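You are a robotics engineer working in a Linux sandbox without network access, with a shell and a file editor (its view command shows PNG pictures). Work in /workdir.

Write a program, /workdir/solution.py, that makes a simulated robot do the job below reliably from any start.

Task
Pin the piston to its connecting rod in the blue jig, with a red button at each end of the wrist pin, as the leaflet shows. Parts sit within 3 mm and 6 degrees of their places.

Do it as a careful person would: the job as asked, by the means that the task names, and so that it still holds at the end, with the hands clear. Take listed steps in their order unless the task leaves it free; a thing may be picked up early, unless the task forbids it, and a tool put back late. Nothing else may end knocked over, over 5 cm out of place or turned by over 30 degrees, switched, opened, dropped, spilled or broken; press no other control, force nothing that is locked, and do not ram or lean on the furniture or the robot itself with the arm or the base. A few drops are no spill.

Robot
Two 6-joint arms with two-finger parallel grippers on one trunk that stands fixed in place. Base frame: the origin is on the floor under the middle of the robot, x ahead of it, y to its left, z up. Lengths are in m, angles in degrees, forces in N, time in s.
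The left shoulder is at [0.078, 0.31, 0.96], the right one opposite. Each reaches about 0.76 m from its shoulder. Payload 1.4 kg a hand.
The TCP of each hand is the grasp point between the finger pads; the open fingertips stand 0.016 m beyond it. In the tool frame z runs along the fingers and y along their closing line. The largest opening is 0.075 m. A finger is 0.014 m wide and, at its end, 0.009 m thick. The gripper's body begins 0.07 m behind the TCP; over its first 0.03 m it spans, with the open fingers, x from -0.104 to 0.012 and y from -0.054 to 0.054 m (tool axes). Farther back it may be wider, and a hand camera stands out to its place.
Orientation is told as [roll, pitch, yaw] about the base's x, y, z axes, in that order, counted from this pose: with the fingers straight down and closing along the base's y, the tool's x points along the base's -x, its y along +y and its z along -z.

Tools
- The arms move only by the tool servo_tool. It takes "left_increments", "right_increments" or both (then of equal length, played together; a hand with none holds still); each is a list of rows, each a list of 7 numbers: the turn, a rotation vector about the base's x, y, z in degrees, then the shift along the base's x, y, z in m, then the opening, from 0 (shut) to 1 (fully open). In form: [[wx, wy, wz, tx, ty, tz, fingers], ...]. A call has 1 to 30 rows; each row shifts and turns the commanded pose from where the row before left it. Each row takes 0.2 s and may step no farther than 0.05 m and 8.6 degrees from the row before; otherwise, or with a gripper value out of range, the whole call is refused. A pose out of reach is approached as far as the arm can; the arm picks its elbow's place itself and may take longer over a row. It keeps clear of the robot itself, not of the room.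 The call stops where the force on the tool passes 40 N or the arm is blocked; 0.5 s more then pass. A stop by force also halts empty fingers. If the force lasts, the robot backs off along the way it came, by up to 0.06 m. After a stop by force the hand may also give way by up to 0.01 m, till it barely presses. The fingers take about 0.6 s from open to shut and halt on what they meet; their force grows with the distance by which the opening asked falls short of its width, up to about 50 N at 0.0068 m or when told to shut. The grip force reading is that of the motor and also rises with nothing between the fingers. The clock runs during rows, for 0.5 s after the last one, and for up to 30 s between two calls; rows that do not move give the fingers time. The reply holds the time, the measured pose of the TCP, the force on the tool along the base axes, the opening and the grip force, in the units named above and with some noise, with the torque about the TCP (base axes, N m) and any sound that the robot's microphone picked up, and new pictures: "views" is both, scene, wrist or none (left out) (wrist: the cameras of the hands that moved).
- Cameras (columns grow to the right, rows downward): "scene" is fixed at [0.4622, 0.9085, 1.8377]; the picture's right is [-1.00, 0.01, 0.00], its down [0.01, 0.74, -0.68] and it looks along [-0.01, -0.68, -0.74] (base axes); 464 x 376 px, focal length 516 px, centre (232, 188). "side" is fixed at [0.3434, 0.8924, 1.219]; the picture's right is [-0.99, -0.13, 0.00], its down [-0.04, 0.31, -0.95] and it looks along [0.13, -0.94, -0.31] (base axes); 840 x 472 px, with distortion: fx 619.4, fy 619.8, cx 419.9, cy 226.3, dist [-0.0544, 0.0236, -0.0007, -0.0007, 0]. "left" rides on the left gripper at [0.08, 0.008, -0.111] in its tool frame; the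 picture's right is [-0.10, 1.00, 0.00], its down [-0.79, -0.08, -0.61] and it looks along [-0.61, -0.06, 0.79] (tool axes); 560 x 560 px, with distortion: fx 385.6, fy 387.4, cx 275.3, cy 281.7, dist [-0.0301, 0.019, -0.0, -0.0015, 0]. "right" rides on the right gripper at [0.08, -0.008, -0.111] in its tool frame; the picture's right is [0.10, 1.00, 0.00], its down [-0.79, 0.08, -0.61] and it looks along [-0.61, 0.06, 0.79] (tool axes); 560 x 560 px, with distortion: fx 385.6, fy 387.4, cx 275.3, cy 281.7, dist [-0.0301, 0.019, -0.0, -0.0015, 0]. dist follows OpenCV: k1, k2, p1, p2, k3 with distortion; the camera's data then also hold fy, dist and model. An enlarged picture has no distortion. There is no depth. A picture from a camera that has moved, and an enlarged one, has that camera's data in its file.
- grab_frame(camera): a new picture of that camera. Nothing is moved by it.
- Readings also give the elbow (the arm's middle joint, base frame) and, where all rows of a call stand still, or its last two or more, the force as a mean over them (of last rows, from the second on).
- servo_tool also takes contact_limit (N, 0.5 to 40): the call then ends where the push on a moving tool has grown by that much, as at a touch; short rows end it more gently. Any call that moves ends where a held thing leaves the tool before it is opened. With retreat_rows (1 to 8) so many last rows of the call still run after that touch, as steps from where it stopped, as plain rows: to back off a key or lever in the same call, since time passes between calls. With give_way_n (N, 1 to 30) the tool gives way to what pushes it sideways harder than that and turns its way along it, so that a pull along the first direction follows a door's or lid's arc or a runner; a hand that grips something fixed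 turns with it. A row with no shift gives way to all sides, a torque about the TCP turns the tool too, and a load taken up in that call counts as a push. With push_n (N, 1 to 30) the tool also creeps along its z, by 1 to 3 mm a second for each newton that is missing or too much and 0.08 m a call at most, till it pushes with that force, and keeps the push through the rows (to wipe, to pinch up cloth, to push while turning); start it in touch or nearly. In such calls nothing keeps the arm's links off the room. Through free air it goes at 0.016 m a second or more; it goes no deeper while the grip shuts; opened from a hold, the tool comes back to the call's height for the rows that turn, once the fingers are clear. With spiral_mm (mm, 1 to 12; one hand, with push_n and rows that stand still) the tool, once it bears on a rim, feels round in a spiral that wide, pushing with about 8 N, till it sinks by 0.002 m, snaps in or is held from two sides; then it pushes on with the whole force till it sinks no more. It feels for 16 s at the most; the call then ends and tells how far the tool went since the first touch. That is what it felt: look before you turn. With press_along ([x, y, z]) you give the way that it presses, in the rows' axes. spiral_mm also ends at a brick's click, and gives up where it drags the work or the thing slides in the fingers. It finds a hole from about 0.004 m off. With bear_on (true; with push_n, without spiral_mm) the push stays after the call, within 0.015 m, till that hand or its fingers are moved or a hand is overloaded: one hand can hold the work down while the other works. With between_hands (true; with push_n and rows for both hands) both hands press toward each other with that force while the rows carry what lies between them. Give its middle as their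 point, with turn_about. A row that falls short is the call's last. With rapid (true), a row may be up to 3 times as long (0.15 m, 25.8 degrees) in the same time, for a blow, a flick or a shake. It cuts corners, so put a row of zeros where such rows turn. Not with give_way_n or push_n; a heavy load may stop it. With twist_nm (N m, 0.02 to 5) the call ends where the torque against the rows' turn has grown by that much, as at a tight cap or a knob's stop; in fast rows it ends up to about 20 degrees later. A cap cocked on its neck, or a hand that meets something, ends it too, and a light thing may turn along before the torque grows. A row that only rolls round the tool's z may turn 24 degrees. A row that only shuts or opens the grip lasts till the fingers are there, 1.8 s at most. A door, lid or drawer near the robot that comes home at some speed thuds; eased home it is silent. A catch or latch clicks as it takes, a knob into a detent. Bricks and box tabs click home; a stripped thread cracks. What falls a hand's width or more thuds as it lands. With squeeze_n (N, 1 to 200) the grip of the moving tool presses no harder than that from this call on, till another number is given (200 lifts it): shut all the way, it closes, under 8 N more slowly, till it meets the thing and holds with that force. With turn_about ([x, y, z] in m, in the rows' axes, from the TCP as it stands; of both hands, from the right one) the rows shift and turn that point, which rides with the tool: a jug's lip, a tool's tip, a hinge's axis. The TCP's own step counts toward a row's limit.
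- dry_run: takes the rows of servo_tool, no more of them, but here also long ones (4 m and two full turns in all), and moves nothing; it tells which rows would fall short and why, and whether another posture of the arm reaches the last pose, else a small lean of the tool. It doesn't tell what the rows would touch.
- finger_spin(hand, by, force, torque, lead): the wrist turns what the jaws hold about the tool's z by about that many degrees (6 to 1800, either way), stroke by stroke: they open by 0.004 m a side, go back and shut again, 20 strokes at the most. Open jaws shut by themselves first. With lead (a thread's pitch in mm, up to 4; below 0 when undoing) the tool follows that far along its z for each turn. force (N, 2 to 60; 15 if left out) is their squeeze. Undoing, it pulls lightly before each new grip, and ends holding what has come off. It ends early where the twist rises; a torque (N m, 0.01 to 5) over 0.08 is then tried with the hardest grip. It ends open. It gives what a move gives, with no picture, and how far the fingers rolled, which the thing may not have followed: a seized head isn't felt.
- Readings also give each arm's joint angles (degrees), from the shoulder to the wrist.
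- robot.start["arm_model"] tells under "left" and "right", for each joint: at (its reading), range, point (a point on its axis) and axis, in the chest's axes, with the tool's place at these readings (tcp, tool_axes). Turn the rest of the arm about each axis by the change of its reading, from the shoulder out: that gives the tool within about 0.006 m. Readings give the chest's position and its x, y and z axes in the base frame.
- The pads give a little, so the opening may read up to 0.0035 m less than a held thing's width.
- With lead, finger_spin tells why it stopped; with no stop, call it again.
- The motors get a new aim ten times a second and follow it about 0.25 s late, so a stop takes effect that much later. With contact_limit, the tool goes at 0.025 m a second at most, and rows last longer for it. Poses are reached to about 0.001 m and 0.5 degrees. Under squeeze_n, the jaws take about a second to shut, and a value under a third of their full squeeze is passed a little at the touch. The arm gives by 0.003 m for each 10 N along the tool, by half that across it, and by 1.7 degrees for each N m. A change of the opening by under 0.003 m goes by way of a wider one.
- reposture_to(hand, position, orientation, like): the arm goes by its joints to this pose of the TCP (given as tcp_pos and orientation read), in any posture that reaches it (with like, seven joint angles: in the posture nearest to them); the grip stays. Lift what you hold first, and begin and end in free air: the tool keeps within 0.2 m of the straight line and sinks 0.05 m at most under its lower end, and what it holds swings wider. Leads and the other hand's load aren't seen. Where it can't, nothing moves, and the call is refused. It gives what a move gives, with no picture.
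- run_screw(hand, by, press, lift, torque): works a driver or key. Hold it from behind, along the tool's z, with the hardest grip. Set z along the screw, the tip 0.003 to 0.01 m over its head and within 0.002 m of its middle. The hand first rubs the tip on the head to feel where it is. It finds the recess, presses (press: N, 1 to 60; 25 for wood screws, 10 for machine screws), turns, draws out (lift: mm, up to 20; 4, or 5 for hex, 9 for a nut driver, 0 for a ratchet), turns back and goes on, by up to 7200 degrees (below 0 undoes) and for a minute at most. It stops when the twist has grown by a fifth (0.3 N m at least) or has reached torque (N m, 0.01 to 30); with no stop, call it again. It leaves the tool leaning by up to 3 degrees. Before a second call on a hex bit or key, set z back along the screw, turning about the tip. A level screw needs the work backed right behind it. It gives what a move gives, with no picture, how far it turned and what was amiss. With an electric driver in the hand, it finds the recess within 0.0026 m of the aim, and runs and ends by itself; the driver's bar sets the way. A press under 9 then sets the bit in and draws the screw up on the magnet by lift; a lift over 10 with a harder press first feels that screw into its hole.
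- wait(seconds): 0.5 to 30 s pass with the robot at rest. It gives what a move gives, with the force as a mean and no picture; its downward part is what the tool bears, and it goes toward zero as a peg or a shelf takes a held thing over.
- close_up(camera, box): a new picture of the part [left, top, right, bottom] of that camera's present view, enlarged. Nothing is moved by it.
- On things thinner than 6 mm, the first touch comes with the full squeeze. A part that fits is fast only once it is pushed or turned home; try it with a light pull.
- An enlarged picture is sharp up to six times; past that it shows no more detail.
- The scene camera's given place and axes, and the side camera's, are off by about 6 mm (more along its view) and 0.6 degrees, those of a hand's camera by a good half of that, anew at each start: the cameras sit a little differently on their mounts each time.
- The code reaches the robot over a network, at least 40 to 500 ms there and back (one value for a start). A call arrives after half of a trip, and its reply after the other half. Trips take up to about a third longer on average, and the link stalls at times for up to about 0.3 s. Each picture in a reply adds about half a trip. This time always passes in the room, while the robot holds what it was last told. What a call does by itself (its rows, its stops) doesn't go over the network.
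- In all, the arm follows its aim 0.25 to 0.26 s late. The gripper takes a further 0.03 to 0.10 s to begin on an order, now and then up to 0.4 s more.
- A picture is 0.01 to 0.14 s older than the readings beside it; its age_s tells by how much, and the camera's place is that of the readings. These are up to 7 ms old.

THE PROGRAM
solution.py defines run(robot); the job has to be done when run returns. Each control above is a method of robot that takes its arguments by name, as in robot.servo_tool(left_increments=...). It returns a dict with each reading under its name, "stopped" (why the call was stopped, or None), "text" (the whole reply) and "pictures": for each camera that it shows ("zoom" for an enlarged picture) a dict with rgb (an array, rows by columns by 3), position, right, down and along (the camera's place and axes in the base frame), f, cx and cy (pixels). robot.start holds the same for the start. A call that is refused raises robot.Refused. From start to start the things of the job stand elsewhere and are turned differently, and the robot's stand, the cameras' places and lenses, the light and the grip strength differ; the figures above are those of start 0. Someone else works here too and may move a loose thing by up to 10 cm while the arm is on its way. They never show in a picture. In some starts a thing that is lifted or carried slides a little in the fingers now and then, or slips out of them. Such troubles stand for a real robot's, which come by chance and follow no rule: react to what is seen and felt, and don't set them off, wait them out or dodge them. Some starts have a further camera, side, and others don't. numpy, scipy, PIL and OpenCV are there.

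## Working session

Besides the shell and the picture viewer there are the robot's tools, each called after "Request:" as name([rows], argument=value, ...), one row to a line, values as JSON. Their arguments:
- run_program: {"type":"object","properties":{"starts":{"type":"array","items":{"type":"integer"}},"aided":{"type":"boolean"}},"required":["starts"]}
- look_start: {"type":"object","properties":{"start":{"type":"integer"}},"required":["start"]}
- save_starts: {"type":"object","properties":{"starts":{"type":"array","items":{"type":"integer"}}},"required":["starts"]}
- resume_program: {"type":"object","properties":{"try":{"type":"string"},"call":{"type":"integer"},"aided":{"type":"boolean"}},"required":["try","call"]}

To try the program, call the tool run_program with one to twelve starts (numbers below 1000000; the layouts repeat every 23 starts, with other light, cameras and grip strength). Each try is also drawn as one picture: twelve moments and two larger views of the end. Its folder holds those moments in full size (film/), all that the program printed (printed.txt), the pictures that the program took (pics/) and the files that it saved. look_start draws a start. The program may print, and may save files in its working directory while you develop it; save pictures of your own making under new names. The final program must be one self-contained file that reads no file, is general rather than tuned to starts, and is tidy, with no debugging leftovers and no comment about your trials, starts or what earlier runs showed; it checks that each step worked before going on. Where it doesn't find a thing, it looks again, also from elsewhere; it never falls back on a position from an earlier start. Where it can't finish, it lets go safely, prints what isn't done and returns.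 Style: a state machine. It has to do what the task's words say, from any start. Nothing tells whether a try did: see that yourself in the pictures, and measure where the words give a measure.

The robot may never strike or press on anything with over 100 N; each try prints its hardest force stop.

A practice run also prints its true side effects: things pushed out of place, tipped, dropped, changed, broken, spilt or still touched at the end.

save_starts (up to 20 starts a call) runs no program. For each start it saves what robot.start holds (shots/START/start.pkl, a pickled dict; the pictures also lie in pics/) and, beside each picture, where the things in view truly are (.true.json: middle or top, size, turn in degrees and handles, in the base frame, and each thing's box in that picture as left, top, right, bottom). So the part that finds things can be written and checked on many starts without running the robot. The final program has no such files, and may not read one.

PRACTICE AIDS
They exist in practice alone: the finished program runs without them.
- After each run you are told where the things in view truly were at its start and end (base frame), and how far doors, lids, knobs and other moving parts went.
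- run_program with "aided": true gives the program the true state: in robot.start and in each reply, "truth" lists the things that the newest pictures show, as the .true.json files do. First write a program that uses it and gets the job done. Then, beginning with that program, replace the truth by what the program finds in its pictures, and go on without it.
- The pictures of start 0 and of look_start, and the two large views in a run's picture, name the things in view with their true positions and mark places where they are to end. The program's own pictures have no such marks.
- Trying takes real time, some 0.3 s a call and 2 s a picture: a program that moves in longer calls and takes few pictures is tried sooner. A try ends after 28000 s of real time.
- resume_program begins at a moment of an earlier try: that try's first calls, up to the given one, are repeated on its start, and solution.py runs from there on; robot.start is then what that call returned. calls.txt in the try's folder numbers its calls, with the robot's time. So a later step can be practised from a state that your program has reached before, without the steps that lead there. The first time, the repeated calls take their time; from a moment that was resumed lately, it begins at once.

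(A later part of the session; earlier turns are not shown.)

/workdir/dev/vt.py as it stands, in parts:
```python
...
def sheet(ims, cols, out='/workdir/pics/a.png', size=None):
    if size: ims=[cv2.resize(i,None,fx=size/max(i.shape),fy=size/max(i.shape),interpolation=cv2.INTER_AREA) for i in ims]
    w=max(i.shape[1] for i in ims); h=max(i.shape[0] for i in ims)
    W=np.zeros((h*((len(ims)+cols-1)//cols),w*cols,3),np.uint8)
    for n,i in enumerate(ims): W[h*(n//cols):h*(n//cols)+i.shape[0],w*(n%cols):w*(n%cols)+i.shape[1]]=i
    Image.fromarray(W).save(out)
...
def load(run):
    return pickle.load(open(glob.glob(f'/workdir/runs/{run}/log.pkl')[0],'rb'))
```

```bash
cd /workdir && cat src/30_fit.py && cat dev/pm.py && cat dev/dims.json
```

```text
# ---------------------------------------------------------------- fitting shapes to pictures

class Node:
    """A pose with its uncertainty, told in its parent's frame, and the shape that rides on it."""

    def __init__(self, local, cov, shape=None, parent=None, name=''):
        self.local, self.cov, self.shape, self.parent, self.name = local, cov, shape, parent, name

    @property
    def T(self):
        return self.local if self.parent is None else self.parent.T @ self.local

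    @property
    def p(self):
        return self.T[:3, 3]

    def chain(self):
        return [self] + ([] if self.parent is None else self.parent.chain())

    def place(self, T, cov, parent=None):
        self.local, self.cov, self.parent = T if parent is None else inv(parent.T) @ T, cov, parent

    def hides(self, points, eye, skin=0.15 * MM):
        back = inv(self.T)
        return self.shape.hides(apply(back, points), apply(back, eye), skin)


class View:
    """An undistorted picture and the node of the camera that took it."""

    def __init__(self, picture, camera):
        self.camera, self.rgb = camera, np.ascontiguousarray(picture['rgb'])
        self.f, self.centre = picture['f'], np.array([picture['cx'], picture['cy']]) - 0.5
        if 'dist' in picture:
            K = np.array([[self.f, 0, self.centre[0]], [0, picture['fy'], self.centre[1]], [0, 0, 1]])
            square = K.copy()
            square[1, 1] = self.f
            self.rgb = cv2.undistort(self.rgb, K, np.array(picture['dist'], float), None, square)
        self.size = np.array(self.rgb.shape[1::-1])
        self.blurred = {}

    def smooth(self, scale):
        if scale not in self.blurred:
            self.blurred[scale] = cv2.GaussianBlur(self.rgb.astype(np.float32), (0, 0), 0.6 * scale)
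        return self.blurred[scale]

    def project(self, points):
        q = apply(inv(self.camera.T), points)
        return self.centre + self.f * q[..., :2] / np.maximum(q[..., 2:], 1e-3)

    def rays(self, pixels):
        q = (np.asarray(pixels, float) - self.centre) / self.f
        return np.concatenate([q, np.ones_like(q[..., :1])], -1) @ self.camera.T[:3, :3].T

    def ground(self, pixels, height):
        d, eye = self.rays(pixels), self.camera.p
        return eye + d * (height - eye[2]) / np.minimum(d[..., 2:], -1e-3)

    def inside(self, pixels, margin=2):
        return ((pixels >= margin) & (pixels <= self.size - 1 - margin)).all(-1)

    def sample(self, image, pixels):
        pixels = np.asarray(pixels, np.float32)
        return cv2.remap(image, pixels, None, cv2.INTER_LINEAR, borderMode=cv2.BORDER_REPLICATE)


class Outline:
    """Evenly spaced points on those edges of a body that a view can see."""

    def __init__(self, view, body, screens=(), spacing=5.0, most=450):
        self.view, self.body = view, body
        S, T, eye = body.shape, body.T, view.camera.p
        sight = unit(apply(inv(T), eye) - (S.a + S.b) / 2)
        front1, front2 = (S.n1 * sight).sum(1), (S.n2 * sight).sum(1)
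        chosen = np.flatnonzero(np.where(S.drawn, front1 > 0.15, ((front1 > 0) != (front2 > 0)) | (S.crease & (front1 > 0))))
        ends = view.project(apply(T, np.stack([S.a[chosen], S.b[chosen]])))
        length = np.minimum(np.linalg.norm(ends[1] - ends[0], axis=1), 1500) + 1e-9
        total = np.cumsum(length)
        marks = np.arange(0.5, min(total[-1] / spacing, 6 * most)) * max(spacing, total[-1] / (6 * most))
        k = np.minimum(np.searchsorted(total, marks), len(total) - 1)
        edge, part = chosen[k], 1 - (total[k] - marks) / length[k]
        local = S.a[edge] + part[:, None] * (S.b - S.a)[edge]
        world = apply(T, local)
        keep = np.flatnonzero(view.inside(view.project(world)))
        keep = keep[::1 + len(keep) // (2 * most)]
        keep = keep[~body.hides(world[keep], eye)]
        for screen in screens:
            if screen is not body and len(keep):
                keep = keep[~screen.hides(world[keep], eye, screen.shape.skin)]
        self.edge, self.part, self.local = edge[keep], part[keep], local[keep]
        self.pixels = view.project(world[keep])
        tangent = unit((ends[1] - ends[0])[k[keep]])
        self.normal = tangent[:, ::-1] * [1, -1]

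    def __len__(self):
        return len(self.local)

    def contrast(self, reach, scale=1):
        """The colour step across the edges, at offsets of -reach to reach pixels."""
        n = int(np.ceil(reach / scale)) + 1
        offsets = np.arange(-n - 1, n + 2) * float(scale)
        tangent = self.normal[:, None, ::-1] * [1, -1]
        line = self.pixels[:, None] + offsets[:, None] * self.normal[:, None]
        image = self.view.smooth(scale)
        colour = sum(self.view.sample(image, line + k * scale * tangent) for k in (-1.5, 0, 1.5)) / 3
        step = (colour[:, 2:] - colour[:, :-2]) / (colour[:, 2:] + colour[:, :-2] + 50) * 2
        grey = step.mean(2, keepdims=True)
        return offsets[1:-1], np.sqrt(grey[..., 0] ** 2 + 4 * ((step - grey) ** 2).mean(2))

    def search(self, reach):
        """Find the picture's strongest edges across each point."""
        scale = 1 if reach <= 10 else 2 if reach <= 24 else 4
        offsets, g = self.contrast(reach, scale)
        left, mid, right = g[:, :-2], g[:, 1:-1], g[:, 2:]
        peak = np.where((mid > left) & (mid >= right) & (mid > 0.025), mid, 0)
        best = np.argsort(-peak, 1)[:, :5]
        shift = 0.5 * (left - right) / np.minimum(left - 2 * mid + right, -1e-9)
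        found = offsets[1:-1] + scale * np.clip(shift, -0.5, 0.5)
        strength = np.take_along_axis(peak, best, 1)
        self.found = np.take_along_axis(found, best, 1)
        self.strength = strength ** 2 / (strength ** 2 + 0.08 ** 2) * np.sqrt(strength / (strength[:, :1] + 1e-9))

    def misfit(self, width):
        """Each point's distance from the edge found for it, its weight, and its slope with the point's place."""
        view = self.view
        world, C = apply(self.body.T, self.local), view.camera.T
        q = apply(inv(C), world)
        depth = np.maximum(q[:, 2:], 1e-3)
        flat = q[:, :2] / depth
        offset = ((view.centre + view.f * flat - self.pixels) * self.normal).sum(1)
        miss = self.found - offset[:, None]
        odds = self.strength * np.exp(-0.5 * (miss / width) ** 2)
        total = odds.sum(1)
        slope = np.c_[self.normal, -(self.normal * flat).sum(1)] * view.f / depth @ C[:3, :3].T
        return world, (odds * miss).sum(1) / (total + 1e-9), total / (total + 0.15), slope

    def agreement(self, width=1.2):
        """The share of points that lie on an edge of the picture."""
        return float(self.misfit(width)[2].mean()) if len(self) else 0.0


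def node_slopes(outline, world, slope, index):
    """How the points' offsets change with each free node's pose."""
    J = np.zeros((len(world), 6 * len(index)))
    for sign, start in ((1, outline.body), (-1, outline.view.camera)):
        for node in start.chain():
            if node in index:
                axes = np.eye(3) if node.parent is None else node.parent.T[:3, :3]
                block = np.hstack([slope @ axes, np.cross(world - node.p, slope) @ axes])
                J[:, 6 * index[node]:6 * index[node] + 6] += sign * block
    return J


def fit(pairs, free, screens=(), reaches=(16, 8, 4, 3), spacing=5.0):
    """Move the free nodes till the bodies' edges lie on those of the views; returns the outlines."""
    index = {node: i for i, node in enumerate(free)}
    priors = [(node.local, np.linalg.inv(node.cov)) for node in free]
    for reach in reaches:
        outlines = [Outline(view, body, screens, spacing * (1.5 if reach > 10 else 1)) for view, body in pairs]
        seen = [o for o in outlines if len(o) > 3]
        for o in seen:
            o.search(reach)
        for width in np.maximum(reach * np.array([0.5, 0.4, 0.3, 0.25, 0.2]), 0.8):
            H, g = np.zeros((6 * len(free),) * 2), np.zeros(6 * len(free))
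            for i, (node, (mean, info)) in enumerate(zip(free, priors)):
                H[6 * i:6 * i + 6, 6 * i:6 * i + 6] = info
                g[6 * i:6 * i + 6] = info @ gap(node.local, mean)
            for o in seen:
                world, miss, weight, slope = o.misfit(width)
                J = node_slopes(o, world, slope, index)
                weight = weight / (1.0 + 0.5 * width ** 2) / max(1, len(o) / 100)
                H += J.T @ (J * weight[:, None])
                g += J.T @ (weight * miss)
            for node, step in zip(free, np.linalg.solve(H, g).reshape(-1, 6)):
                node.local = moved(node.local, step)
    cov = np.linalg.inv(H)
    for node, i in index.items():
        node.cov = cov[6 * i:6 * i + 6, 6 * i:6 * i + 6]
    return seen
PISTON=dict(R=51,crown=-37,cb=0.6,g1a=-32.5,g1b=-31,g2a=-27.5,g2b=-26,g3a=-22.5,g3b=-20,belt=-18,bw=19,bend=18.5,bch=6,btop=49.5,bin=12.7,bore=11.8,
  sk=37,send=22,sin=47.5,pa=27,p0=-14,p1=18,w0=27,w1=31,wend=13,sR=50.8)
def piston(**d):
    globals().update({'_'+k:v for k,v in d.items()})
    s=Shape()
    s.lathe([(_R-_cb,_crown),(_R,_crown+_cb),(_R,_belt)],axis=0,n=72)
    for x in (_g1a,_g1b,_g2a,_g2b,_g3a,_g3b):
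        c=circle(_R,72); s.line(ring(c,x,0), unit(ring(c,0,0)))
    for g in (1,-1):
        out=[(_belt,-_bw),(_bend-_bch,-_bw),(_bend,-_bw+_bch),(_bend,_bw-_bch),(_bend-_bch,_bw),(_belt,_bw)]
        s.prism(out,g*_bin,g*_btop)
        s.line(ring(circle(_bore),g*_btop),g*Z); s.line(ring(circle(_bore),g*_bin),-g*Z)
        o,i=g*circle(_sR,17,span=(-_sk,_sk)),g*circle(_sin,17,span=(-_sk,_sk))
        s.prism(np.vstack([o,i[::-1]]),_belt,_send,axis=0,solid=False)
        for k in range(0,16,4): s.prism([o[k],o[k+2],o[k+4],i[k+4]*1.003,i[k]*1.003],_belt,_send,axis=0,edges=False)
        a=g*circle(_sR,13,span=(-_pa,_pa)); pts=np.vstack([ring(a,_p0,0),ring(a[::-1],_p1,0)])
        s.line(pts,unit(pts*[0,1,1]))
        for h in (1,-1): s.box(_belt,_wend,*sorted((h*_bw,h*40)),*sorted((g*_w0,g*_w1)))
    return s.done()
JIG=dict(x0=-56,x1=228,w=60,h=12,r=1.5,px0=-19.5,px1=21.5,pw=20.5,ph=15,qx0=-34,qx1=-22,qw=15,qh=13.5,sx0=-47,sx1=-36,sw=30,sh=34,sr=1.5,
  vx0=-35,vx1=-21,v0=20,v0h=14,v1=50,vh=47,v2=53,bx0=115,bx1=220,bw=51,bh=53,br=1,rw0=46,rw1=51,rh=59,pr=1.9,pt=24,lx0=128,lx1=207,lz0=22,lz1=44)
def jig(**d):
    globals().update({'_'+k:v for k,v in d.items()})
    s=Shape()
    s.box(_x0,_x1,-_w,_w,0,_h,_r); s.box(_px0,_px1,-_pw,_pw,_h,_ph); s.box(_qx0,_qx1,-_qw,_qw,_h,_qh)
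    s.box(_sx0,_sx1,-_sw,_sw,_h,_sh,_sr); s.box(_bx0,_bx1,-_bw,_bw,_h,_bh,_br)
    for g in (1,-1):
        s.prism([(g*_v0,_h),(g*_v2,_h),(g*_v2,_vh),(g*_v1,_vh),(g*_v0,_v0h)],_vx0,_vx1,axis=0)
        s.box(_bx0,_bx1,*sorted((g*_rw0,g*_rw1)),_bh,_rh)
    s.lathe([(_pr,_ph),(_pr,_pt-0.8),(_pr-0.8,_pt)],n=16)
    s.line(ring(rectangle(_lx0,_lx1,_lz0,_lz1),-_bw,1),-Y)
    return s.done()
ROD=dict(L=145.4,eo=16.5,eh=12,ec=0.8,ei=13.4,eb=12.2,bo=38,bi=28.5,bh=12,e0=21.5,e1=21.5,ew=44,sh=7.5,s0=9,s1=11.5,sx=96,s2=24,sx2=117,k0=26,k1=96,kw0=5.5,kw1=8.5,nx=29,nw=36,nr=6)
def rod(**d):
    globals().update({'_'+k:v for k,v in d.items()})
    s=Shape()
    s.lathe([(_eo-_ec,-_eh),(_eo,_ec-_eh),(_eo,_eh-_ec),(_eo-_ec,_eh)])
    s.lathe([(_bo,-_bh),(_bo,_bh)],centre=(_L,0),n=64)
    s.box(_L-_e0,_L+_e1,-_ew,_ew,-_bh,_bh)
    s.prism([(12,-_s0),(_sx,-_s1),(_sx,_s1),(12,_s0)],-_sh,_sh,edges=False)
    s.prism([(_sx,-_s1),(_sx2,-_s2),(_sx2,_s2),(_sx,_s1)],-_sh,_sh,edges=False)
    s.prism([(12,-_s0),(_sx,-_s1),(_sx2,-_s2),(_sx2,_s2),(_sx,_s1),(12,_s0)],-_sh,_sh,solid=False)
    for g in (1,-1):
        s.line(ring(circle(_ei),g*_eh),g*Z); s.line(ring(circle(_bi,64,(_L,0)),g*_bh),g*Z)
        s.line(ring([(_k0,-_kw0),(_k1,-_kw1),(_k1,_kw1),(_k0,_kw0)],g*_sh),g*Z)
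        s.lathe([(_nr,_L+_e1),(_nr,_L+_nx)],centre=(g*_nw,0),axis=0,n=8,edges=False)
    return s.done()
PIN=dict(r=11.5,h=31.5,c=1.5,ri=7.5)
def pin(**d):
    globals().update({'_'+k:v for k,v in d.items()})
    s=Shape(); s.lathe([(_r-_c,-_h),(_r,_c-_h),(_r,_h-_c),(_r-_c,_h)])
    for g in (1,-1): s.line(ring(circle(_ri),g*_h),g*Z)
    return s.done()
BUTTON=dict(r=11.5,h=9,c=1.2,ri=2.6)
button=pin
MODELS=dict(piston=(piston,PISTON),jig=(jig,JIG),rod=(rod,ROD),pin=(pin,PIN),button=(button,BUTTON))
import os
if os.path.exists('/workdir/dev/dims.json'):
    for k,v in json.load(open('/workdir/dev/dims.json')).items(): MODELS.get(k,(0,{}))[1].update(v)
def savedims(): json.dump({k:{a:round(float(b),3) for a,b in v[1].items()} for k,v in MODELS.items()},open('/workdir/dev/dims.json','w'))
def fitdims(name, items, fixed=(), reach=4, rounds=3, sigma=2.0):
    """items: (list of views sharing a camera, body node); every item has its own free pose."""
    build,D=MODELS[name]; keys=[k for k in D if k not in fixed]
    for rd in range(rounds):
        S=build(**D); dS=[]
        for k in keys:
            S2=build(**{**D,k:D[k]+0.01}); dS.append(((S2.a-S.a)/0.01,(S2.b-S.b)/0.01))
        H=np.eye(len(keys))/sigma**2; g=np.zeros(len(keys)); ag=[]
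        for views,body in items:
            body.shape=S; body.cov=spread(5,3)
            outs=fit([(v,body) for v in views],[body],reaches=(reach,),spacing=3)
            A=np.zeros((6+len(keys),)*2); b=np.zeros(6+len(keys)); A[:6,:6]=np.linalg.inv(spread(5,3))
            for o in outs:
                w,miss,wt,slope=o.misfit(max(1.0,reach*0.4)); J=node_slopes(o,w,slope,{body:0}); sl=slope@body.T[:3,:3]
                Jd=np.stack([((da[o.edge]*(1-o.part[:,None])+db[o.edge]*o.part[:,None])*sl).sum(1) for da,db in dS],1)
                J=np.hstack([J,Jd]); A+=J.T@(J*wt[:,None]); b+=J.T@(wt*miss); ag.append(o.agreement())
            K=np.linalg.solve(A[:6,:6],np.c_[A[:6,6:],b[:6]]); H+=A[6:,6:]-A[6:,:6]@K[:,:-1]; g+=b[6:]-A[6:,:6]@K[:,-1]
        st=np.linalg.solve(H,g)
        for k,d in zip(keys,st): D[k]+=1.3*d
    sd=np.sqrt(np.diag(np.linalg.inv(H)))
    print(name,'agree',np.round(np.mean(ag),2),' '.join(f'{k}={D[k]:.2f}'+('?' if e>0.15 else '') for k,e in zip(keys,sd)))
def groups(log, tags):
    out=[]
    for tag,rd,r in log:
        p=list(r['pictures'].values())[0]
        if tag in tags: out.append([View(p,Node(campose(p),None))]); out[-1][0].rd=rd
        elif tag[:-1] in tags and tag[-1]=='z': out[-1].append(View(p,out[-1][0].camera))
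        elif any(tag in (t+'scene',t+'side') for t in tags): out.append([View(p,Node(campose(p),None))]); out[-1][0].rd=None
    return out
def grab(views, body, n=24, sh=8, seed=0):
    rng=np.random.default_rng(seed); T0=body.local; best=(-1,)
    for i in range(n):
        body.local=moved(T0,np.r_[rng.normal(0,sh*MM,3),rng.normal(0,0.03,3)]); body.cov=spread(10,4)
        o=fit([(views[0],body)],[body],reaches=(20,10,5),spacing=6)
        a=o[0].agreement() if o else 0
        if a>best[0]: best=(a,body.local)
    body.local=best[1]; body.cov=spread(5,3); fit([(v,body) for v in views],[body],reaches=(10,6,4)); return best[0]
FING=dict(z0=14.5,z1=-10,xb0=-3,xb1=-25,xb2=-40,xf0=7,xf2=9,t0=2.3,t1=6,t2=13,i0=-0.5,i2=1)
WIDTH=[75]
def fingers(**d):
    globals().update({'_'+k:v for k,v in d.items()})
    zs=[_z0,_z1,-28]; xb=[_xb0,_xb1,_xb2]; t=[_t0,_t1,_t2]
    xf=np.interp(zs,[-28,_z0],[_xf2,_xf0]); yi=np.interp(zs,[-28,_z0],[_i2,_i0])
    s=Shape()
    for g in (1,-1):
        rings=[ring(rectangle(a,b,*sorted((g*(WIDTH[0]/2+i),g*(WIDTH[0]/2+o)))),z) for z,a,b,i,o in zip(zs,xb,xf,yi,t)]
        s.loft(rings,solid=False)
        for k in range(2): s.loft(rings[k:k+2],edges=False)
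    s.done()
    keep=~((s.a[:,2]<-0.0275)&(s.b[:,2]<-0.0275))
    for k in ('a','b','n1','n2','drawn','crease'): setattr(s,k,getattr(s,k)[keep])
    s.crease[:]=False
    return s
MODELS['fing']=(fingers,FING)
if 'fing' in json.load(open('/workdir/dev/dims.json')): FING.update(json.load(open('/workdir/dev/dims.json'))['fing'])
def handpose(r,side): return pose(r[side+'_tcp_pos'],Rotation.from_euler('xyz',r[side+'_orientation'],degrees=True).as_matrix()@np.diag([-1.,1,-1]))
def mount(side):
    g=1 if side=='left' else -1
    u,_,vt=np.linalg.svd(np.array([[-0.0977*g,-0.787,-0.6093],[0.9952,-0.077*g,-0.06*g],[0,-0.6122,0.7907]])); return pose([0.0803,0.008*g,-0.1106],u@vt)
{"piston": {"R": 51.0, "crown": -38.177, "cb": 0.8, "g1a": -33.637, "g1b": -32.186, "g2a": -29.123, "g2b": -27.663, "g3a": -24.91, "g3b": -21.012, "belt": -18.626, "bw": 19.105, "bend": 19.183, "bch": 5.878, "btop": 49.789, "bin": 13.069, "bore": 12.174, "sk": 39.807, "send": 20.892, "sin": 46.399, "pa": 28.027, "p0": -14.092, "p1": 17.008, "w0": 26.386, "w1": 30.881, "wend": 12.836, "sR": 51.049}, "jig": {"x0": -58.05, "x1": 228.384, "w": 60.0, "h": 11.956, "r": 1.5, "px0": -18.924, "px1": 23.17, "pw": 20.298, "ph": 14.639, "qx0": -37.185, "qx1": -19.388, "qw": 14.555, "qh": 13.428, "sx0": -48.423, "sx1": -37.86, "sw": 28.873, "sh": 33.775, "sr": 1.5, "vx0": -36.786, "vx1": -19.683, "v0": 20.737, "v0h": 11.867, "v1": 49.474, "vh": 41.418, "v2": 52.345, "bx0": 115.058, "bx1": 221.642, "bw": 50.312, "bh": 50.282, "br": 1.0, "rw0": 46.574, "rw1": 50.177, "rh": 55.826, "pr": 1.894, "pt": 23.342, "lx0": 124.307, "lx1": 212.624, "lz0": 21.078, "lz1": 38.977}, "rod": {"L": 145.4, "eo": 17.36, "eh": 11.036, "ec": -0.003, "ei": 12.706, "eb": 12.2, "bo": 37.069, "bi": 28.282, "bh": 11.652, "e0": 20.973, "e1": 20.418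, "ew": 43.896, "sh": 7.329, "s0": 9.035, "s1": 12.821, "sx": 100.252, "s2": 24.891, "sx2": 117.928, "k0": 25.99, "k1": 98.046, "kw0": 5.313, "kw1": 8.569, "nx": 29.0, "nw": 36.0, "nr": 6.0}, "pin": {"r": 11.786, "h": 31.5, "c": 1.498, "ri": 7.481}, "button": {"r": 11.581, "h": 9.0, "c": 1.182, "ri": 2.537}, "fing": {"z0": 15.016, "z1": -11.434, "xb0": -4.668, "xb1": -28.761, "xb2": -42.154, "xf0": 7.12, "xf2": 7.273, "t0": 2.653, "t1": 7.3, "t2": 14.157, "i0": -0.247, "i2": 1.536}}
```

```bash
cd /workdir && cat dev/base.py dev/kin.py dev/look.py dev/vt.py dev/sheet.py dev/e5.py dev/e6.py dev/t9.py dev/t10.py; ls start0/pics shots/0 shots/0/pics; cat shots/0/pics/000_scene.true.json | head -c 2500
```

```text
import numpy as np, pickle, os, time
from scipy.spatial.transform import Rotation as Rot
R0 = np.diag([-1., 1., -1.])
def rpy(r, p, y): return Rot.from_euler('xyz', [r, p, y], degrees=True).as_matrix() @ R0
LOG = []; VERB = False
class Arm:
    def __init__(s, robot, side):
        s.robot, s.side = robot, side
        s.take(robot.start); s.cp, s.cR = s.p.copy(), s.R.copy(); s.g = min(1.0, s.w/0.075)
    def take(s, r):
        s.r = r
        s.p = np.array(r[s.side+'_tcp_pos']); s.R = rpy(*r[s.side+'_orientation']); s.w = r[s.side+'_width']
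    def go(s, p, R=None, g=None, step=0.03, rstep=7, hold=2, **kw):
        R = s.cR if R is None else R
        g = s.g if g is None else g
        d = np.array(p)-s.cp; w = Rot.from_matrix(R@s.cR.T).as_rotvec(degrees=True)
        n = int(max(1, np.ceil(np.linalg.norm(d)/step), np.ceil(np.linalg.norm(w)/rstep)))
        rows = [[*(w/n), *(d/n), g]]*n + [[0]*6+[g]]*hold
        for i in range(0, len(rows), 30):
            r = s.robot.servo_tool(**{s.side+'_increments': [list(map(float,x)) for x in rows[i:i+30]]}, **kw)
        s.take(r); s.cp, s.cR, s.g = np.array(p, float), R, g
        if VERB: print(s.side, "cmd", np.round(s.cp,4), 'err', np.round((s.p-s.cp)*1e3,1), np.round(Rot.from_matrix(s.R@s.cR.T).as_rotvec(degrees=True),1), r[s.side+'_joint angles'], r[s.side+'_contact_force'], r[s.side+'_width'], r['stopped'])
        return r
    def shot(s, tag='', boxes=()):
        r = s.robot.grab_frame(camera=s.side)
        LOG.append((tag, s.r, r))
        for b in boxes:
            z = s.robot.close_up(camera=s.side, box=list(b)); LOG.append((tag+'z', s.r, z))
        return r
def dump():
    pickle.dump(LOG, open('log.pkl', 'wb'))
class Kin:
    """Forward and inverse kinematics of one arm from the model in robot.start."""
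    LIVE = [0, 1, 3, 4, 5, 6]
    def __init__(s, start, side):
        m = start['arm_model'][side]
        c = np.array(start['chest position']); A = np.array(start['chest axes']).T
        s.q0 = np.radians(np.array(m['at'])[s.LIVE])
        s.lim = np.radians(np.array(m['range'])[s.LIVE])
        s.pt = np.array(m['point'])[s.LIVE] @ A.T + c
        ax = np.array(m['axis'])[s.LIVE] @ A.T
        s.ax = ax/np.linalg.norm(ax, axis=1)[:, None]
        s.p0 = A @ np.array(m['tcp']) + c
        u, _, vt = np.linalg.svd(A @ np.array(m['tool_axes']).T); s.R0 = u @ vt
    def fk(s, q, full=False):
        R, t = np.eye(3), np.zeros(3); pts, axs = [], []
        Rs = Rot.from_rotvec(s.ax*(np.asarray(q)-s.q0)[:, None]).as_matrix()
        for i in range(6):
            pts.append(R @ s.pt[i] + t); axs.append(R @ s.ax[i])
            t = t + R @ (s.pt[i] - Rs[i] @ s.pt[i]); R = R @ Rs[i]
        p, Rt = R @ s.p0 + t, R @ s.R0
        return (p, Rt, np.array(pts), np.array(axs)) if full else (p, Rt)
    def jac(s, q):
        p, R, pts, axs = s.fk(q, True)
        return p, R, np.vstack([np.cross(axs, p-pts).T, axs.T])
    def ik(s, p, R, q, iters=40):
        q = np.array(q, float)
        for _ in range(iters):
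            pc, Rc, J = s.jac(q)
            e = np.r_[p-pc, 0.2*Rot.from_matrix(R @ Rc.T).as_rotvec()]
            if np.abs(e).max() < 1e-4: return q, True
            J[3:] *= 0.2
            dq = np.linalg.solve(J.T @ J + 1e-4*np.eye(6), J.T @ e)
            q = np.clip(q + dq*min(1, 0.5/np.abs(dq).max()), s.lim[:, 0], s.lim[:, 1])
        return q, False
CAMP = {'left': np.array([0.08,0.008,-0.111]), 'right': np.array([0.08,-0.008,-0.111])}
def proj(pic, P):
    d = np.atleast_2d(P)-pic['position']; z = d@pic['along']
    return np.c_[pic['cx']+pic['f']*(d@pic['right'])/z, pic['cy']+pic['f']*(d@pic['down'])/z]
def view(A, K, T, head, pitch, dist, rad, off=15, roll=0, tag='', extra=()):
    R = Rot.from_euler('z', head, degrees=True).as_matrix() @ rpy(roll, pitch, 0)
    o = np.radians(off); ray = R @ np.array([-np.sin(o), 0, np.cos(o)])
    p = np.array(T) - dist*ray - R @ CAMP[A.side]
    q, ok = K.ik(p, R, np.radians(np.array(A.r[A.side+'_joint angles'])[K.LIVE]))
    if not ok or q[2] < 0.45 or p[2] < 0.86:
        print('skip', tag, head, pitch, dist, ok, np.round(p,3)); return
    A.go(p, R)
    r = A.shot(tag); pic = r['pictures'][A.side]
    for TT, rr in [(T, rad), *extra]:
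        u, v = proj(pic, TT)[0]; h = max(47, pic['f']*rr/np.linalg.norm(TT-pic['position']))
        u = np.clip(u, h, 560-h); v = np.clip(v, h, 560-h)
        z = A.robot.close_up(camera=A.side, box=[int(u-h), int(v-h), int(u+h), int(v+h)]); LOG.append((tag+'z', A.r, z))
def zoom(robot, cam, T, rad, tag=''):
    pic = robot.start['pictures'][cam]; H, W = pic['rgb'].shape[:2]
    u, v = proj(pic, T)[0]; h = pic['f']*rad/np.linalg.norm(T-pic['position'])
    z = robot.close_up(camera=cam, box=[int(max(0,u-h)), int(max(0,v-h)), int(min(W,u+h)), int(min(H,v+h))]); LOG.append((tag+cam, None, z))
def truth(r, name): return [t for t in r['truth'] if name in t['name']]
import pickle, glob, json, sys, time
from PIL import Image
for f in ('10_geom','30_fit'): exec(open(f'/workdir/src/{f}.py').read())
np.set_printoptions(precision=3, suppress=True, linewidth=160)
def campose(pic):
    R=np.c_[pic['right'],pic['down'],pic['along']]; u,_,vt=np.linalg.svd(R); return pose(pic['position'],u@vt)
def draw(view, bodies, screens=(), k=1.0, col=(0,255,0)):
    im=cv2.resize(view.rgb,None,fx=k,fy=k,interpolation=cv2.INTER_CUBIC)
    for b in bodies:
        o=Outline(view,b,screens,3/k,1500)
        for u in (o.pixels+0.5)*k-0.5: im[int(round(u[1])),int(round(u[0]))]=col
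    return im
def sheet(ims, cols, out='/workdir/pics/a.png', size=None):
    if size: ims=[cv2.resize(i,None,fx=size/max(i.shape),fy=size/max(i.shape),interpolation=cv2.INTER_AREA) for i in ims]
    w=max(i.shape[1] for i in ims); h=max(i.shape[0] for i in ims)
    W=np.zeros((h*((len(ims)+cols-1)//cols),w*cols,3),np.uint8)
    for n,i in enumerate(ims): W[h*(n//cols):h*(n//cols)+i.shape[0],w*(n%cols):w*(n%cols)+i.shape[1]]=i
    Image.fromarray(W).save(out)
def grid(view, k=1.6, step=50):
    im=cv2.resize(view.rgb,None,fx=k,fy=k,interpolation=cv2.INTER_CUBIC)
    for u in range(0,view.size[0],step):
        for v in range(0,view.size[1],step): cv2.drawMarker(im,(int(u*k),int(v*k)),(255,255,0),0,5)
        cv2.putText(im,str(u),(int(u*k),12),0,0.4,(255,255,0))
    for v in range(0,view.size[1],step): cv2.putText(im,str(v),(0,int(v*k)),0,0.4,(255,255,0))
    return im
def ortho(view, T, x0,x1,y0,y1,z,res=0.25):
    # picture resampled on plane z (mm) of frame T, with a 10 mm grid
    xs,ys=np.meshgrid(np.arange(x0,x1,res),np.arange(y1,y0,-res))
    im=view.sample(view.rgb,view.project(apply(T,np.stack([xs,ys,0*xs+z],-1)*MM))).copy()
    for x in range(int(np.ceil(x0/10))*10,int(x1),10):
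        for y in range(int(np.ceil(y0/10))*10,int(y1),10): cv2.drawMarker(im,(int((x-x0)/res),int((y1-y)/res)),(255,255,0),0,3)
        if x%20==0: cv2.putText(im,str(x),(int((x-x0)/res),10),0,0.35,(255,255,0))
    for y in range(int(np.ceil(y0/20))*20,int(y1),20): cv2.putText(im,str(y),(0,int((y1-y)/res)),0,0.35,(255,255,0))
    return im
def load(run):
    return pickle.load(open(glob.glob(f'/workdir/runs/{run}/log.pkl')[0],'rb'))
import sys, glob
from PIL import Image, ImageDraw
# sheet.py out cols size rot files...
out, cols, size, rot = sys.argv[1], int(sys.argv[2]), int(sys.argv[3]), int(sys.argv[4]); fs=sys.argv[5:]
rows=(len(fs)+cols-1)//cols
W=Image.new('RGB',(size*cols,size*rows))
for i,f in enumerate(fs):
    im=Image.open(f).convert('RGB').rotate(rot); k=size/max(im.size); im=im.resize((int(im.size[0]*k),int(im.size[1]*k)),Image.LANCZOS)
    ImageDraw.Draw(im).text((3,3),f.split('/')[-1],fill=(255,255,0))
    W.paste(im,(size*(i%cols),size*(i//cols)))
W.save(out)
def run(robot):
    L, R = Arm(robot,'left'), Arm(robot,'right'); KL, KR = Kin(robot.start,'left'), Kin(robot.start,'right')
    st = robot.start
    bs=[t for t in truth(st,'button') if t['tilt']>80]; b=np.array(bs[0]['centre'])
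    R.go([0.3,-0.4,0.97], rpy(0,-10,0))
    L.go([0.3,0.4,0.97], rpy(0,-10,0))
    view(L, KL, b, -95, -30, 0.27, 0.03, off=20, tag='button')
    view(L, KL, b, 80, -15, 0.27, 0.03, off=25, tag='button')
    view(L, KL, b, -10, -10, 0.27, 0.03, off=20, tag='button')
    P=np.array([0.42,0.16,0.93])
    L.go(P, rpy(0,0,0))
    def peek(tag):
        r=R.shot(tag); pic=r['pictures']['right']
        for T,rr in ((P+[0,0,0.06],0.14),(P+[0,0,0.02],0.065)):
            u,v=proj(pic,T)[0]; h=pic['f']*rr/np.linalg.norm(T-pic['position'])
            u = np.clip(u, h, 560-h); v = np.clip(v, h, 560-h)
            LOG.append((tag+'z',(R.r),robot.close_up(camera='right',box=[int(u-h),int(v-h),int(u+h),int(v+h)])))
    R.go([0.40,-0.25,1.03], rpy(0,-50,60))
    R.go([0.42,-0.17,1.03], rpy(0,-72,88)); peek('grip')
    L.go(P, rpy(0,0,-45)); R.go(R.cp); peek('grip')
    L.go(P, rpy(0,0,-90)); R.go(R.cp); peek('grip')
    L.go(P, rpy(0,0,-90), g=0.3, hold=6); R.go(R.cp); peek('grip')
    L.go(P, rpy(0,0,0), g=0.3, hold=6);L.go(P, rpy(0,0,90), g=0.3, hold=6); R.go(R.cp); peek('grip')
    L.go(P, rpy(0,0,0), g=1, hold=6)
    for g in (1,0.6,0.3,0):
        L.go(P, g=g, hold=6); L.shot('self', [(150,180,410,440)]); print(g, L.w, L.r['left_grasp_force'])
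    dump()
def run(robot):
    L, R = Arm(robot,'left'), Arm(robot,'right'); KL, KR = Kin(robot.start,'left'), Kin(robot.start,'right')
    LOG.append(('start',None,robot.start))
    J=np.array([0.50,0.078,0.75])
    R.go([0.3,-0.4,0.97], rpy(0,-10,0))
    def Rh(h,p,r=0): return Rot.from_euler('z', h, degrees=True).as_matrix() @ rpy(r,p,0)
    def at(A,p,Rm=None,tag='p',**k):
        A.go(p,Rm,**k); A.shot(tag); LOG[-1][1]['cmd']=(A.cp.copy(),A.cR.copy())
    P=J+[0,0,0.07]
    L.go(P+[-0.03,0,0.1],Rh(-30,-30))
    at(L,P)
    for rep in range(3):
        for d in ([0,0,0],[0.002,0,0],[0,0.002,0]):
            L.go(P+d+[0,0,0.02],hold=0); at(L,P+d,step=0.005,tag='rep')
    for k in range(1,9): at(L,P+[0,0.002,-0.002*k],tag='down')
    P2=L.cp.copy()
    for k in (1,2,3,4,3,2,1,0,-1,-2): at(L,P2+[0.001*k,0,0],tag='x')
    L.go(P+[0,0,0.03])
    for h,p,r in [(-30,-20,0),(-60,-25,0),(-90,-30,0),(-60,-40,0),(-30,-45,0),(0,-45,0),(20,-35,0),(0,-25,0),(-30,-30,20),(-30,-30,-20)]:
        at(L,J+[-0.04,0.02,0.12],Rh(h,p,r),tag='wide')
    L.go([0.3,0.4,0.97], rpy(0,-10,0))
    for h,p,r in [(30,-25,0),(60,-30,0),(90,-35,0),(60,-45,0),(30,-45,0),(0,-45,0),(-20,-40,0),(10,-25,0),(30,-30,20),(30,-30,-20)]:
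        at(R,J+[-0.04,-0.12,0.13],Rh(h,p,r),tag='wideR')
    dump()
exec(open('/workdir/dev/vt.py').read()); exec(open('/workdir/dev/pm.py').read())
S=jig(**JIG); WIDTH[0]=75; F=fingers(**FING); out={}
for run in ('009_start11','009_start34'):
    log=load(run); st=log[0][2]
    p=st['pictures']['side']; v=View(p,Node(campose(p),None)); J=Node(pose([0.505,0.082,0.73],turn(Z,-91)),None,S); print(grab([v],J,20),J.p)
    J.local=pose([*J.p[:2],0.73],turn(Z,heading(J.T[:3,0]))); rows=[]; corr={'left':np.eye(4),'right':np.eye(4)}
    for n,(tag,rd,r) in enumerate(log[1:]):
        side='right' if tag=='wideR' else 'left'; p=r['pictures'][side]; Tr=handpose(rd,side)
        best=(-1,); rng=np.random.default_rng(0)
        for i in range(30 if n==0 or 'wide' in tag else 2):
            hand=Node(moved(Tr@corr[side],(i>0)*rng.normal(0,1,6)*[.005,.005,.005,.03,.03,.03]),spread(8,3),F); v=View(p,Node(mount(side),None,parent=hand))
            o=fit([(v,J)],[hand],[hand],reaches=(20,10,5,3)); a=o[0].agreement() if o else 0
            if a>best[0]: best=(a,hand.T)
        T=best[1]; corr[side]=inv(Tr)@T; rows.append((tag,side,rd,T,best[0]))
        if run=='009_start11' or 'wide' in tag:
            C=pose(*rd['cmd']); k=np.array([1e3,1e3,1e3,57.3,57.3,57.3])
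            print(tag,'%.2f'%best[0],'true-cmd',np.round(gap(C,T)*k,1),'true-read',np.round(gap(Tr,T)*k,1)) if 'wide' not in tag else None
    out[run]=(st,rows)
    st.pop('pictures')
pickle.dump(out,open('/workdir/dev/calib.pkl','wb'))
exec(open('/workdir/dev/vt.py').read()); exec(open('/workdir/dev/pm.py').read()); Rot=Rotation; exec(open('/workdir/dev/kin.py').read())
from scipy.optimize import least_squares
out=pickle.load(open('/workdir/dev/calib.pkl','rb')); k=np.array([1e3,1e3,1e3,57.3,57.3,57.3])
for run,(st,rows) in out.items():
  for side in ('left','right'):
    K=Kin(st,side); R=[r for r in rows if r[1]==side and 'wide' in r[0] and r[4]>0.55]
    def grav(q):
        p,Rm,pts,ax=K.fk(q,True); m=[(1,(pts[1]+pts[2])/2,1.5),(2,(pts[2]+pts[3])/2,1.0),(3,pts[4],0.45),(4,pts[5],0.4),(5,p+Rm@[-0.04,0,-0.08],0.7)]
        return np.array([sum(ax[j]@np.cross(c-pts[j],[0,0,-9.81*w]) for i,c,w in m if i>=j) for j in range(6)])
    Q=[np.radians(np.array(r[2][side+'_joint angles'])[K.LIVE]) for r in R]; G=[grav(q) for q in Q]
    for mode in (0,1):
        def res(x):
            e=[]
            for r,q,g in zip(R,Q,G):
                p,Rm=K.fk(q+np.radians(x[:6]+mode*x[6:12]*g)); T=pose(x[15:18]*1e-3)@pose(p,Rm)@pose(x[12:15]*1e-3); e.append(gap(T,r[3])*k*[1,1,1,4,4,4])
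            return np.r_[np.ravel(e),x[:6]/2,x[6:12]/1,x[12:15]/3,x[15:18]/8]
        s=least_squares(res,np.zeros(18),loss='soft_l1'); e=s.fun[:-18].reshape(-1,6)/[1,1,1,4,4,4]
        print(run,side,len(R),mode,'rms',e.std(0).round(2),'off',s.x[:6].round(1),'flex',s.x[6:12].round(2),s.x[12:].round(1))
shots/0:
pics
start.pkl

shots/0/pics:
000_left.json
000_left.png
000_left.true.json
000_right.json
000_right.png
000_right.true.json
000_scene.json
000_scene.png
000_scene.true.json
000_side.json
000_side.png
000_side.true.json

start0/pics:
000_left.json
000_left.png
000_right.json
000_right.png
000_scene.json
000_scene.png
000_side.json
000_side.png
{"time_s": 0.0, "things": [{"name": "red pin button", "centre": [0.375, 0.039, 0.739], "size": [0.023, 0.023, 0.018], "yaw": 112.0, "tilt": 0, "foot_top_z": [0.73, 0.748], "box": [261, 224, 270, 234]}, {"name": "forged piston", "centre": [0.497, 0.095, 0.784], "size": [0.059, 0.102, 0.102], "yaw": -2.0, "tilt": 23, "foot_top_z": [0.716, 0.852], "box": [206, 215, 232, 256]}, {"name": "bushed connecting rod", "centre": [0.496, -0.314, 0.742], "size": [0.2, 0.088, 0.024], "yaw": 162.0, "tilt": 0, "foot_top_z": [0.73, 0.754], "box": [192, 130, 254, 159]}, {"name": "steel wrist pin", "centre": [0.465, 0.005, 0.769], "size": [0.023, 0.023, 0.063], "yaw": 90.0, "tilt": 0, "foot_top_z": [0.738, 0.801], "box": [228, 202, 237, 223]}, {"name": "red pin button", "centre": [0.387, -0.009, 0.739], "size": [0.023, 0.023, 0.018], "yaw": -99.0, "tilt": 0, "foot_top_z": [0.73, 0.748], "box": [256, 211, 265, 221]}, {"name": "scrap tray", "centre": [0.475, 0.38, 0.744], "size": [0.11, 0.09, 0.028], "yaw": -90.0, "tilt": 0, "foot_top_z": [0.73, 0.758], "box": [207, 322, 249, 373]}, {"name": "black cover nut", "centre": [0.557, 0.527, 0.827], "size":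 [0.013, 0.015, 0.011], "yaw": -90.0, "tilt": 0, "foot_top_z": [0.821, 0.832]}, {"name": "black cover nut", "centre": [0.592, 0.527, 0.827], "size": [0.013, 0.015, 0.011], "yaw": -90.0, "tilt": 0, "foot_top_z": [0.821, 0.832]}, {"name": "gold pump cover", "centre": [0.575, 0.57, 0.814], "size": [0.111, 0.058, 0.015], "yaw": -90.0, "tilt": 0, "foot_top_z": [0.806, 0.821]}, {"name": "blue gear housing", "centre": [0.575, 0.57, 0.792], "size": [0.111, 0.058, 0.028], "yaw": -90.0, "tilt": 0, "foot_top_z": [0.778, 0.806]}, {"name": "rusty gear", "centre": [0.625, 0.42, 0.764], "size": [0.038, 0.037, 0.028], "yaw": -90.0, "tilt": 0, "foot_top_z": [0.75, 0.778], "box": [150, 349, 168, 372]}, {"name": "gear carton", "centre": [0.625, 0.42, 0.74], "size": [0.055, 0.055, 0.02], "yaw": -90.0, "tilt": 0, "foot_top_z": [0.73, 0.75], "box": [146, 351, 174, 376]}]}
```

View /workdir/start0/pics/000_side.png

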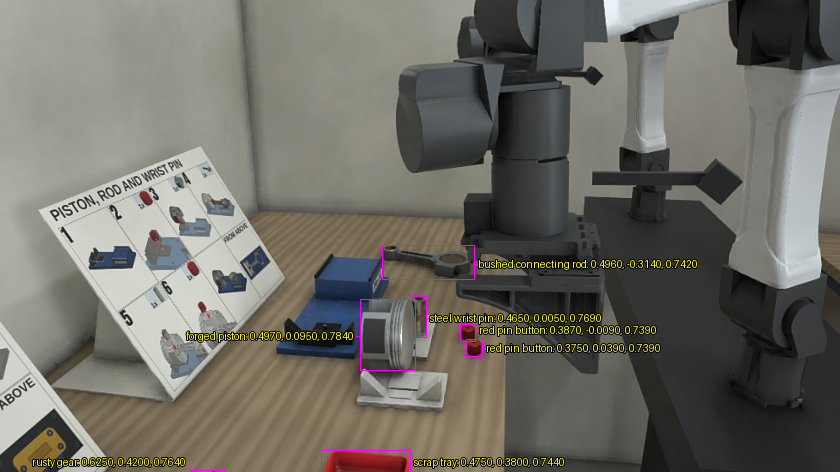

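View /workdir/start0/pics/000_scene.png

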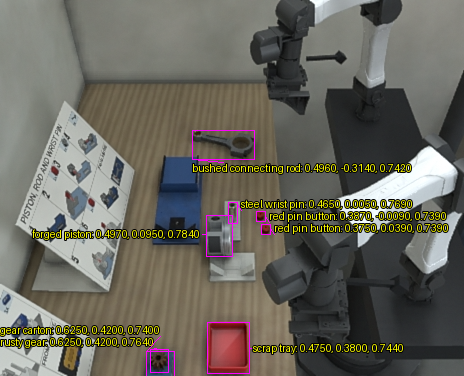

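```bash
cd /workdir && cat > dev/t11.py <<'E'
exec(open('/workdir/dev/vt.py').read()); exec(open('/workdir/dev/pm.py').read())
for run in ('007_start19','007_start11','008_start7'):
    log=load(run); print(run,[(i,t) for i,(t,rd,r) in enumerate(log)])
log=load('007_start19')
ims=[list(r['pictures'].values())[0]['rgb'][::-1,::-1] for t,rd,r in log]
sheet([np.ascontiguousarray(i) for i in ims][:24],6,size=300)
E
python dev/t11.py
```

```text
007_start19 [(0, 'jigscene'), (1, 'pegscene'), (2, 'jigside'), (3, 'pegside'), (4, 'cradle'), (5, 'cradlez'), (6, 'cradle'), (7, 'cradlez'), (8, 'strip'), (9, 'stripz'), (10, 'jig'), (11, 'jigz'), (12, 'jigz'), (13, 'jig'), (14, 'jigz'), (15, 'jigz'), (16, 'jig'), (17, 'jigz'), (18, 'jigz'), (19, 'rod'), (20, 'rodz'), (21, 'rod'), (22, 'rodz'), (23, 'rod'), (24, 'rodz'), (25, 'rod'), (26, 'rodz'), (27, 'pin'), (28, 'pinz'), (29, 'button'), (30, 'buttonz'), (31, 'grip'), (32, 'grip'), (33, 'grip'), (34, 'self'), (35, 'self')]
007_start11 [(0, 'jigscene'), (1, 'pegscene'), (2, 'jigside'), (3, 'pegside'), (4, 'jig'), (5, 'jigz'), (6, 'jigz'), (7, 'cradle'), (8, 'cradlez'), (9, 'cradle'), (10, 'cradlez'), (11, 'strip'), (12, 'stripz'), (13, 'jig'), (14, 'jigz'), (15, 'jigz'), (16, 'jig'), (17, 'jigz'), (18, 'jigz'), (19, 'jig'), (20, 'jigz'), (21, 'jigz'), (22, 'rod'), (23, 'rodz'), (24, 'rod'), (25, 'rodz'), (26, 'rod'), (27, 'rodz'), (28, 'rod'), (29, 'rodz'), (30, 'pin'), (31, 'pinz'), (32, 'button'), (33, 'buttonz'), (34, 'grip'), (35, 'grip'), (36, 'grip'), (37, 'self'), (38, 'self')]
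008_start7 [(0, 'button'), (1, 'buttonz'), (2, 'button'), (3, 'buttonz'), (4, 'grip'), (5, 'gripz'), (6, 'gripz'), (7, 'grip'), (8, 'gripz'), (9, 'gripz'), (10, 'grip'), (11, 'gripz'), (12, 'gripz'), (13, 'grip'), (14, 'gripz'), (15, 'gripz'), (16, 'grip'), (17, 'gripz'), (18, 'gripz'), (19, 'self'), (20, 'selfz'), (21, 'self'), (22, 'selfz'), (23, 'self'), (24, 'selfz'), (25, 'self'), (26, 'selfz')]
```

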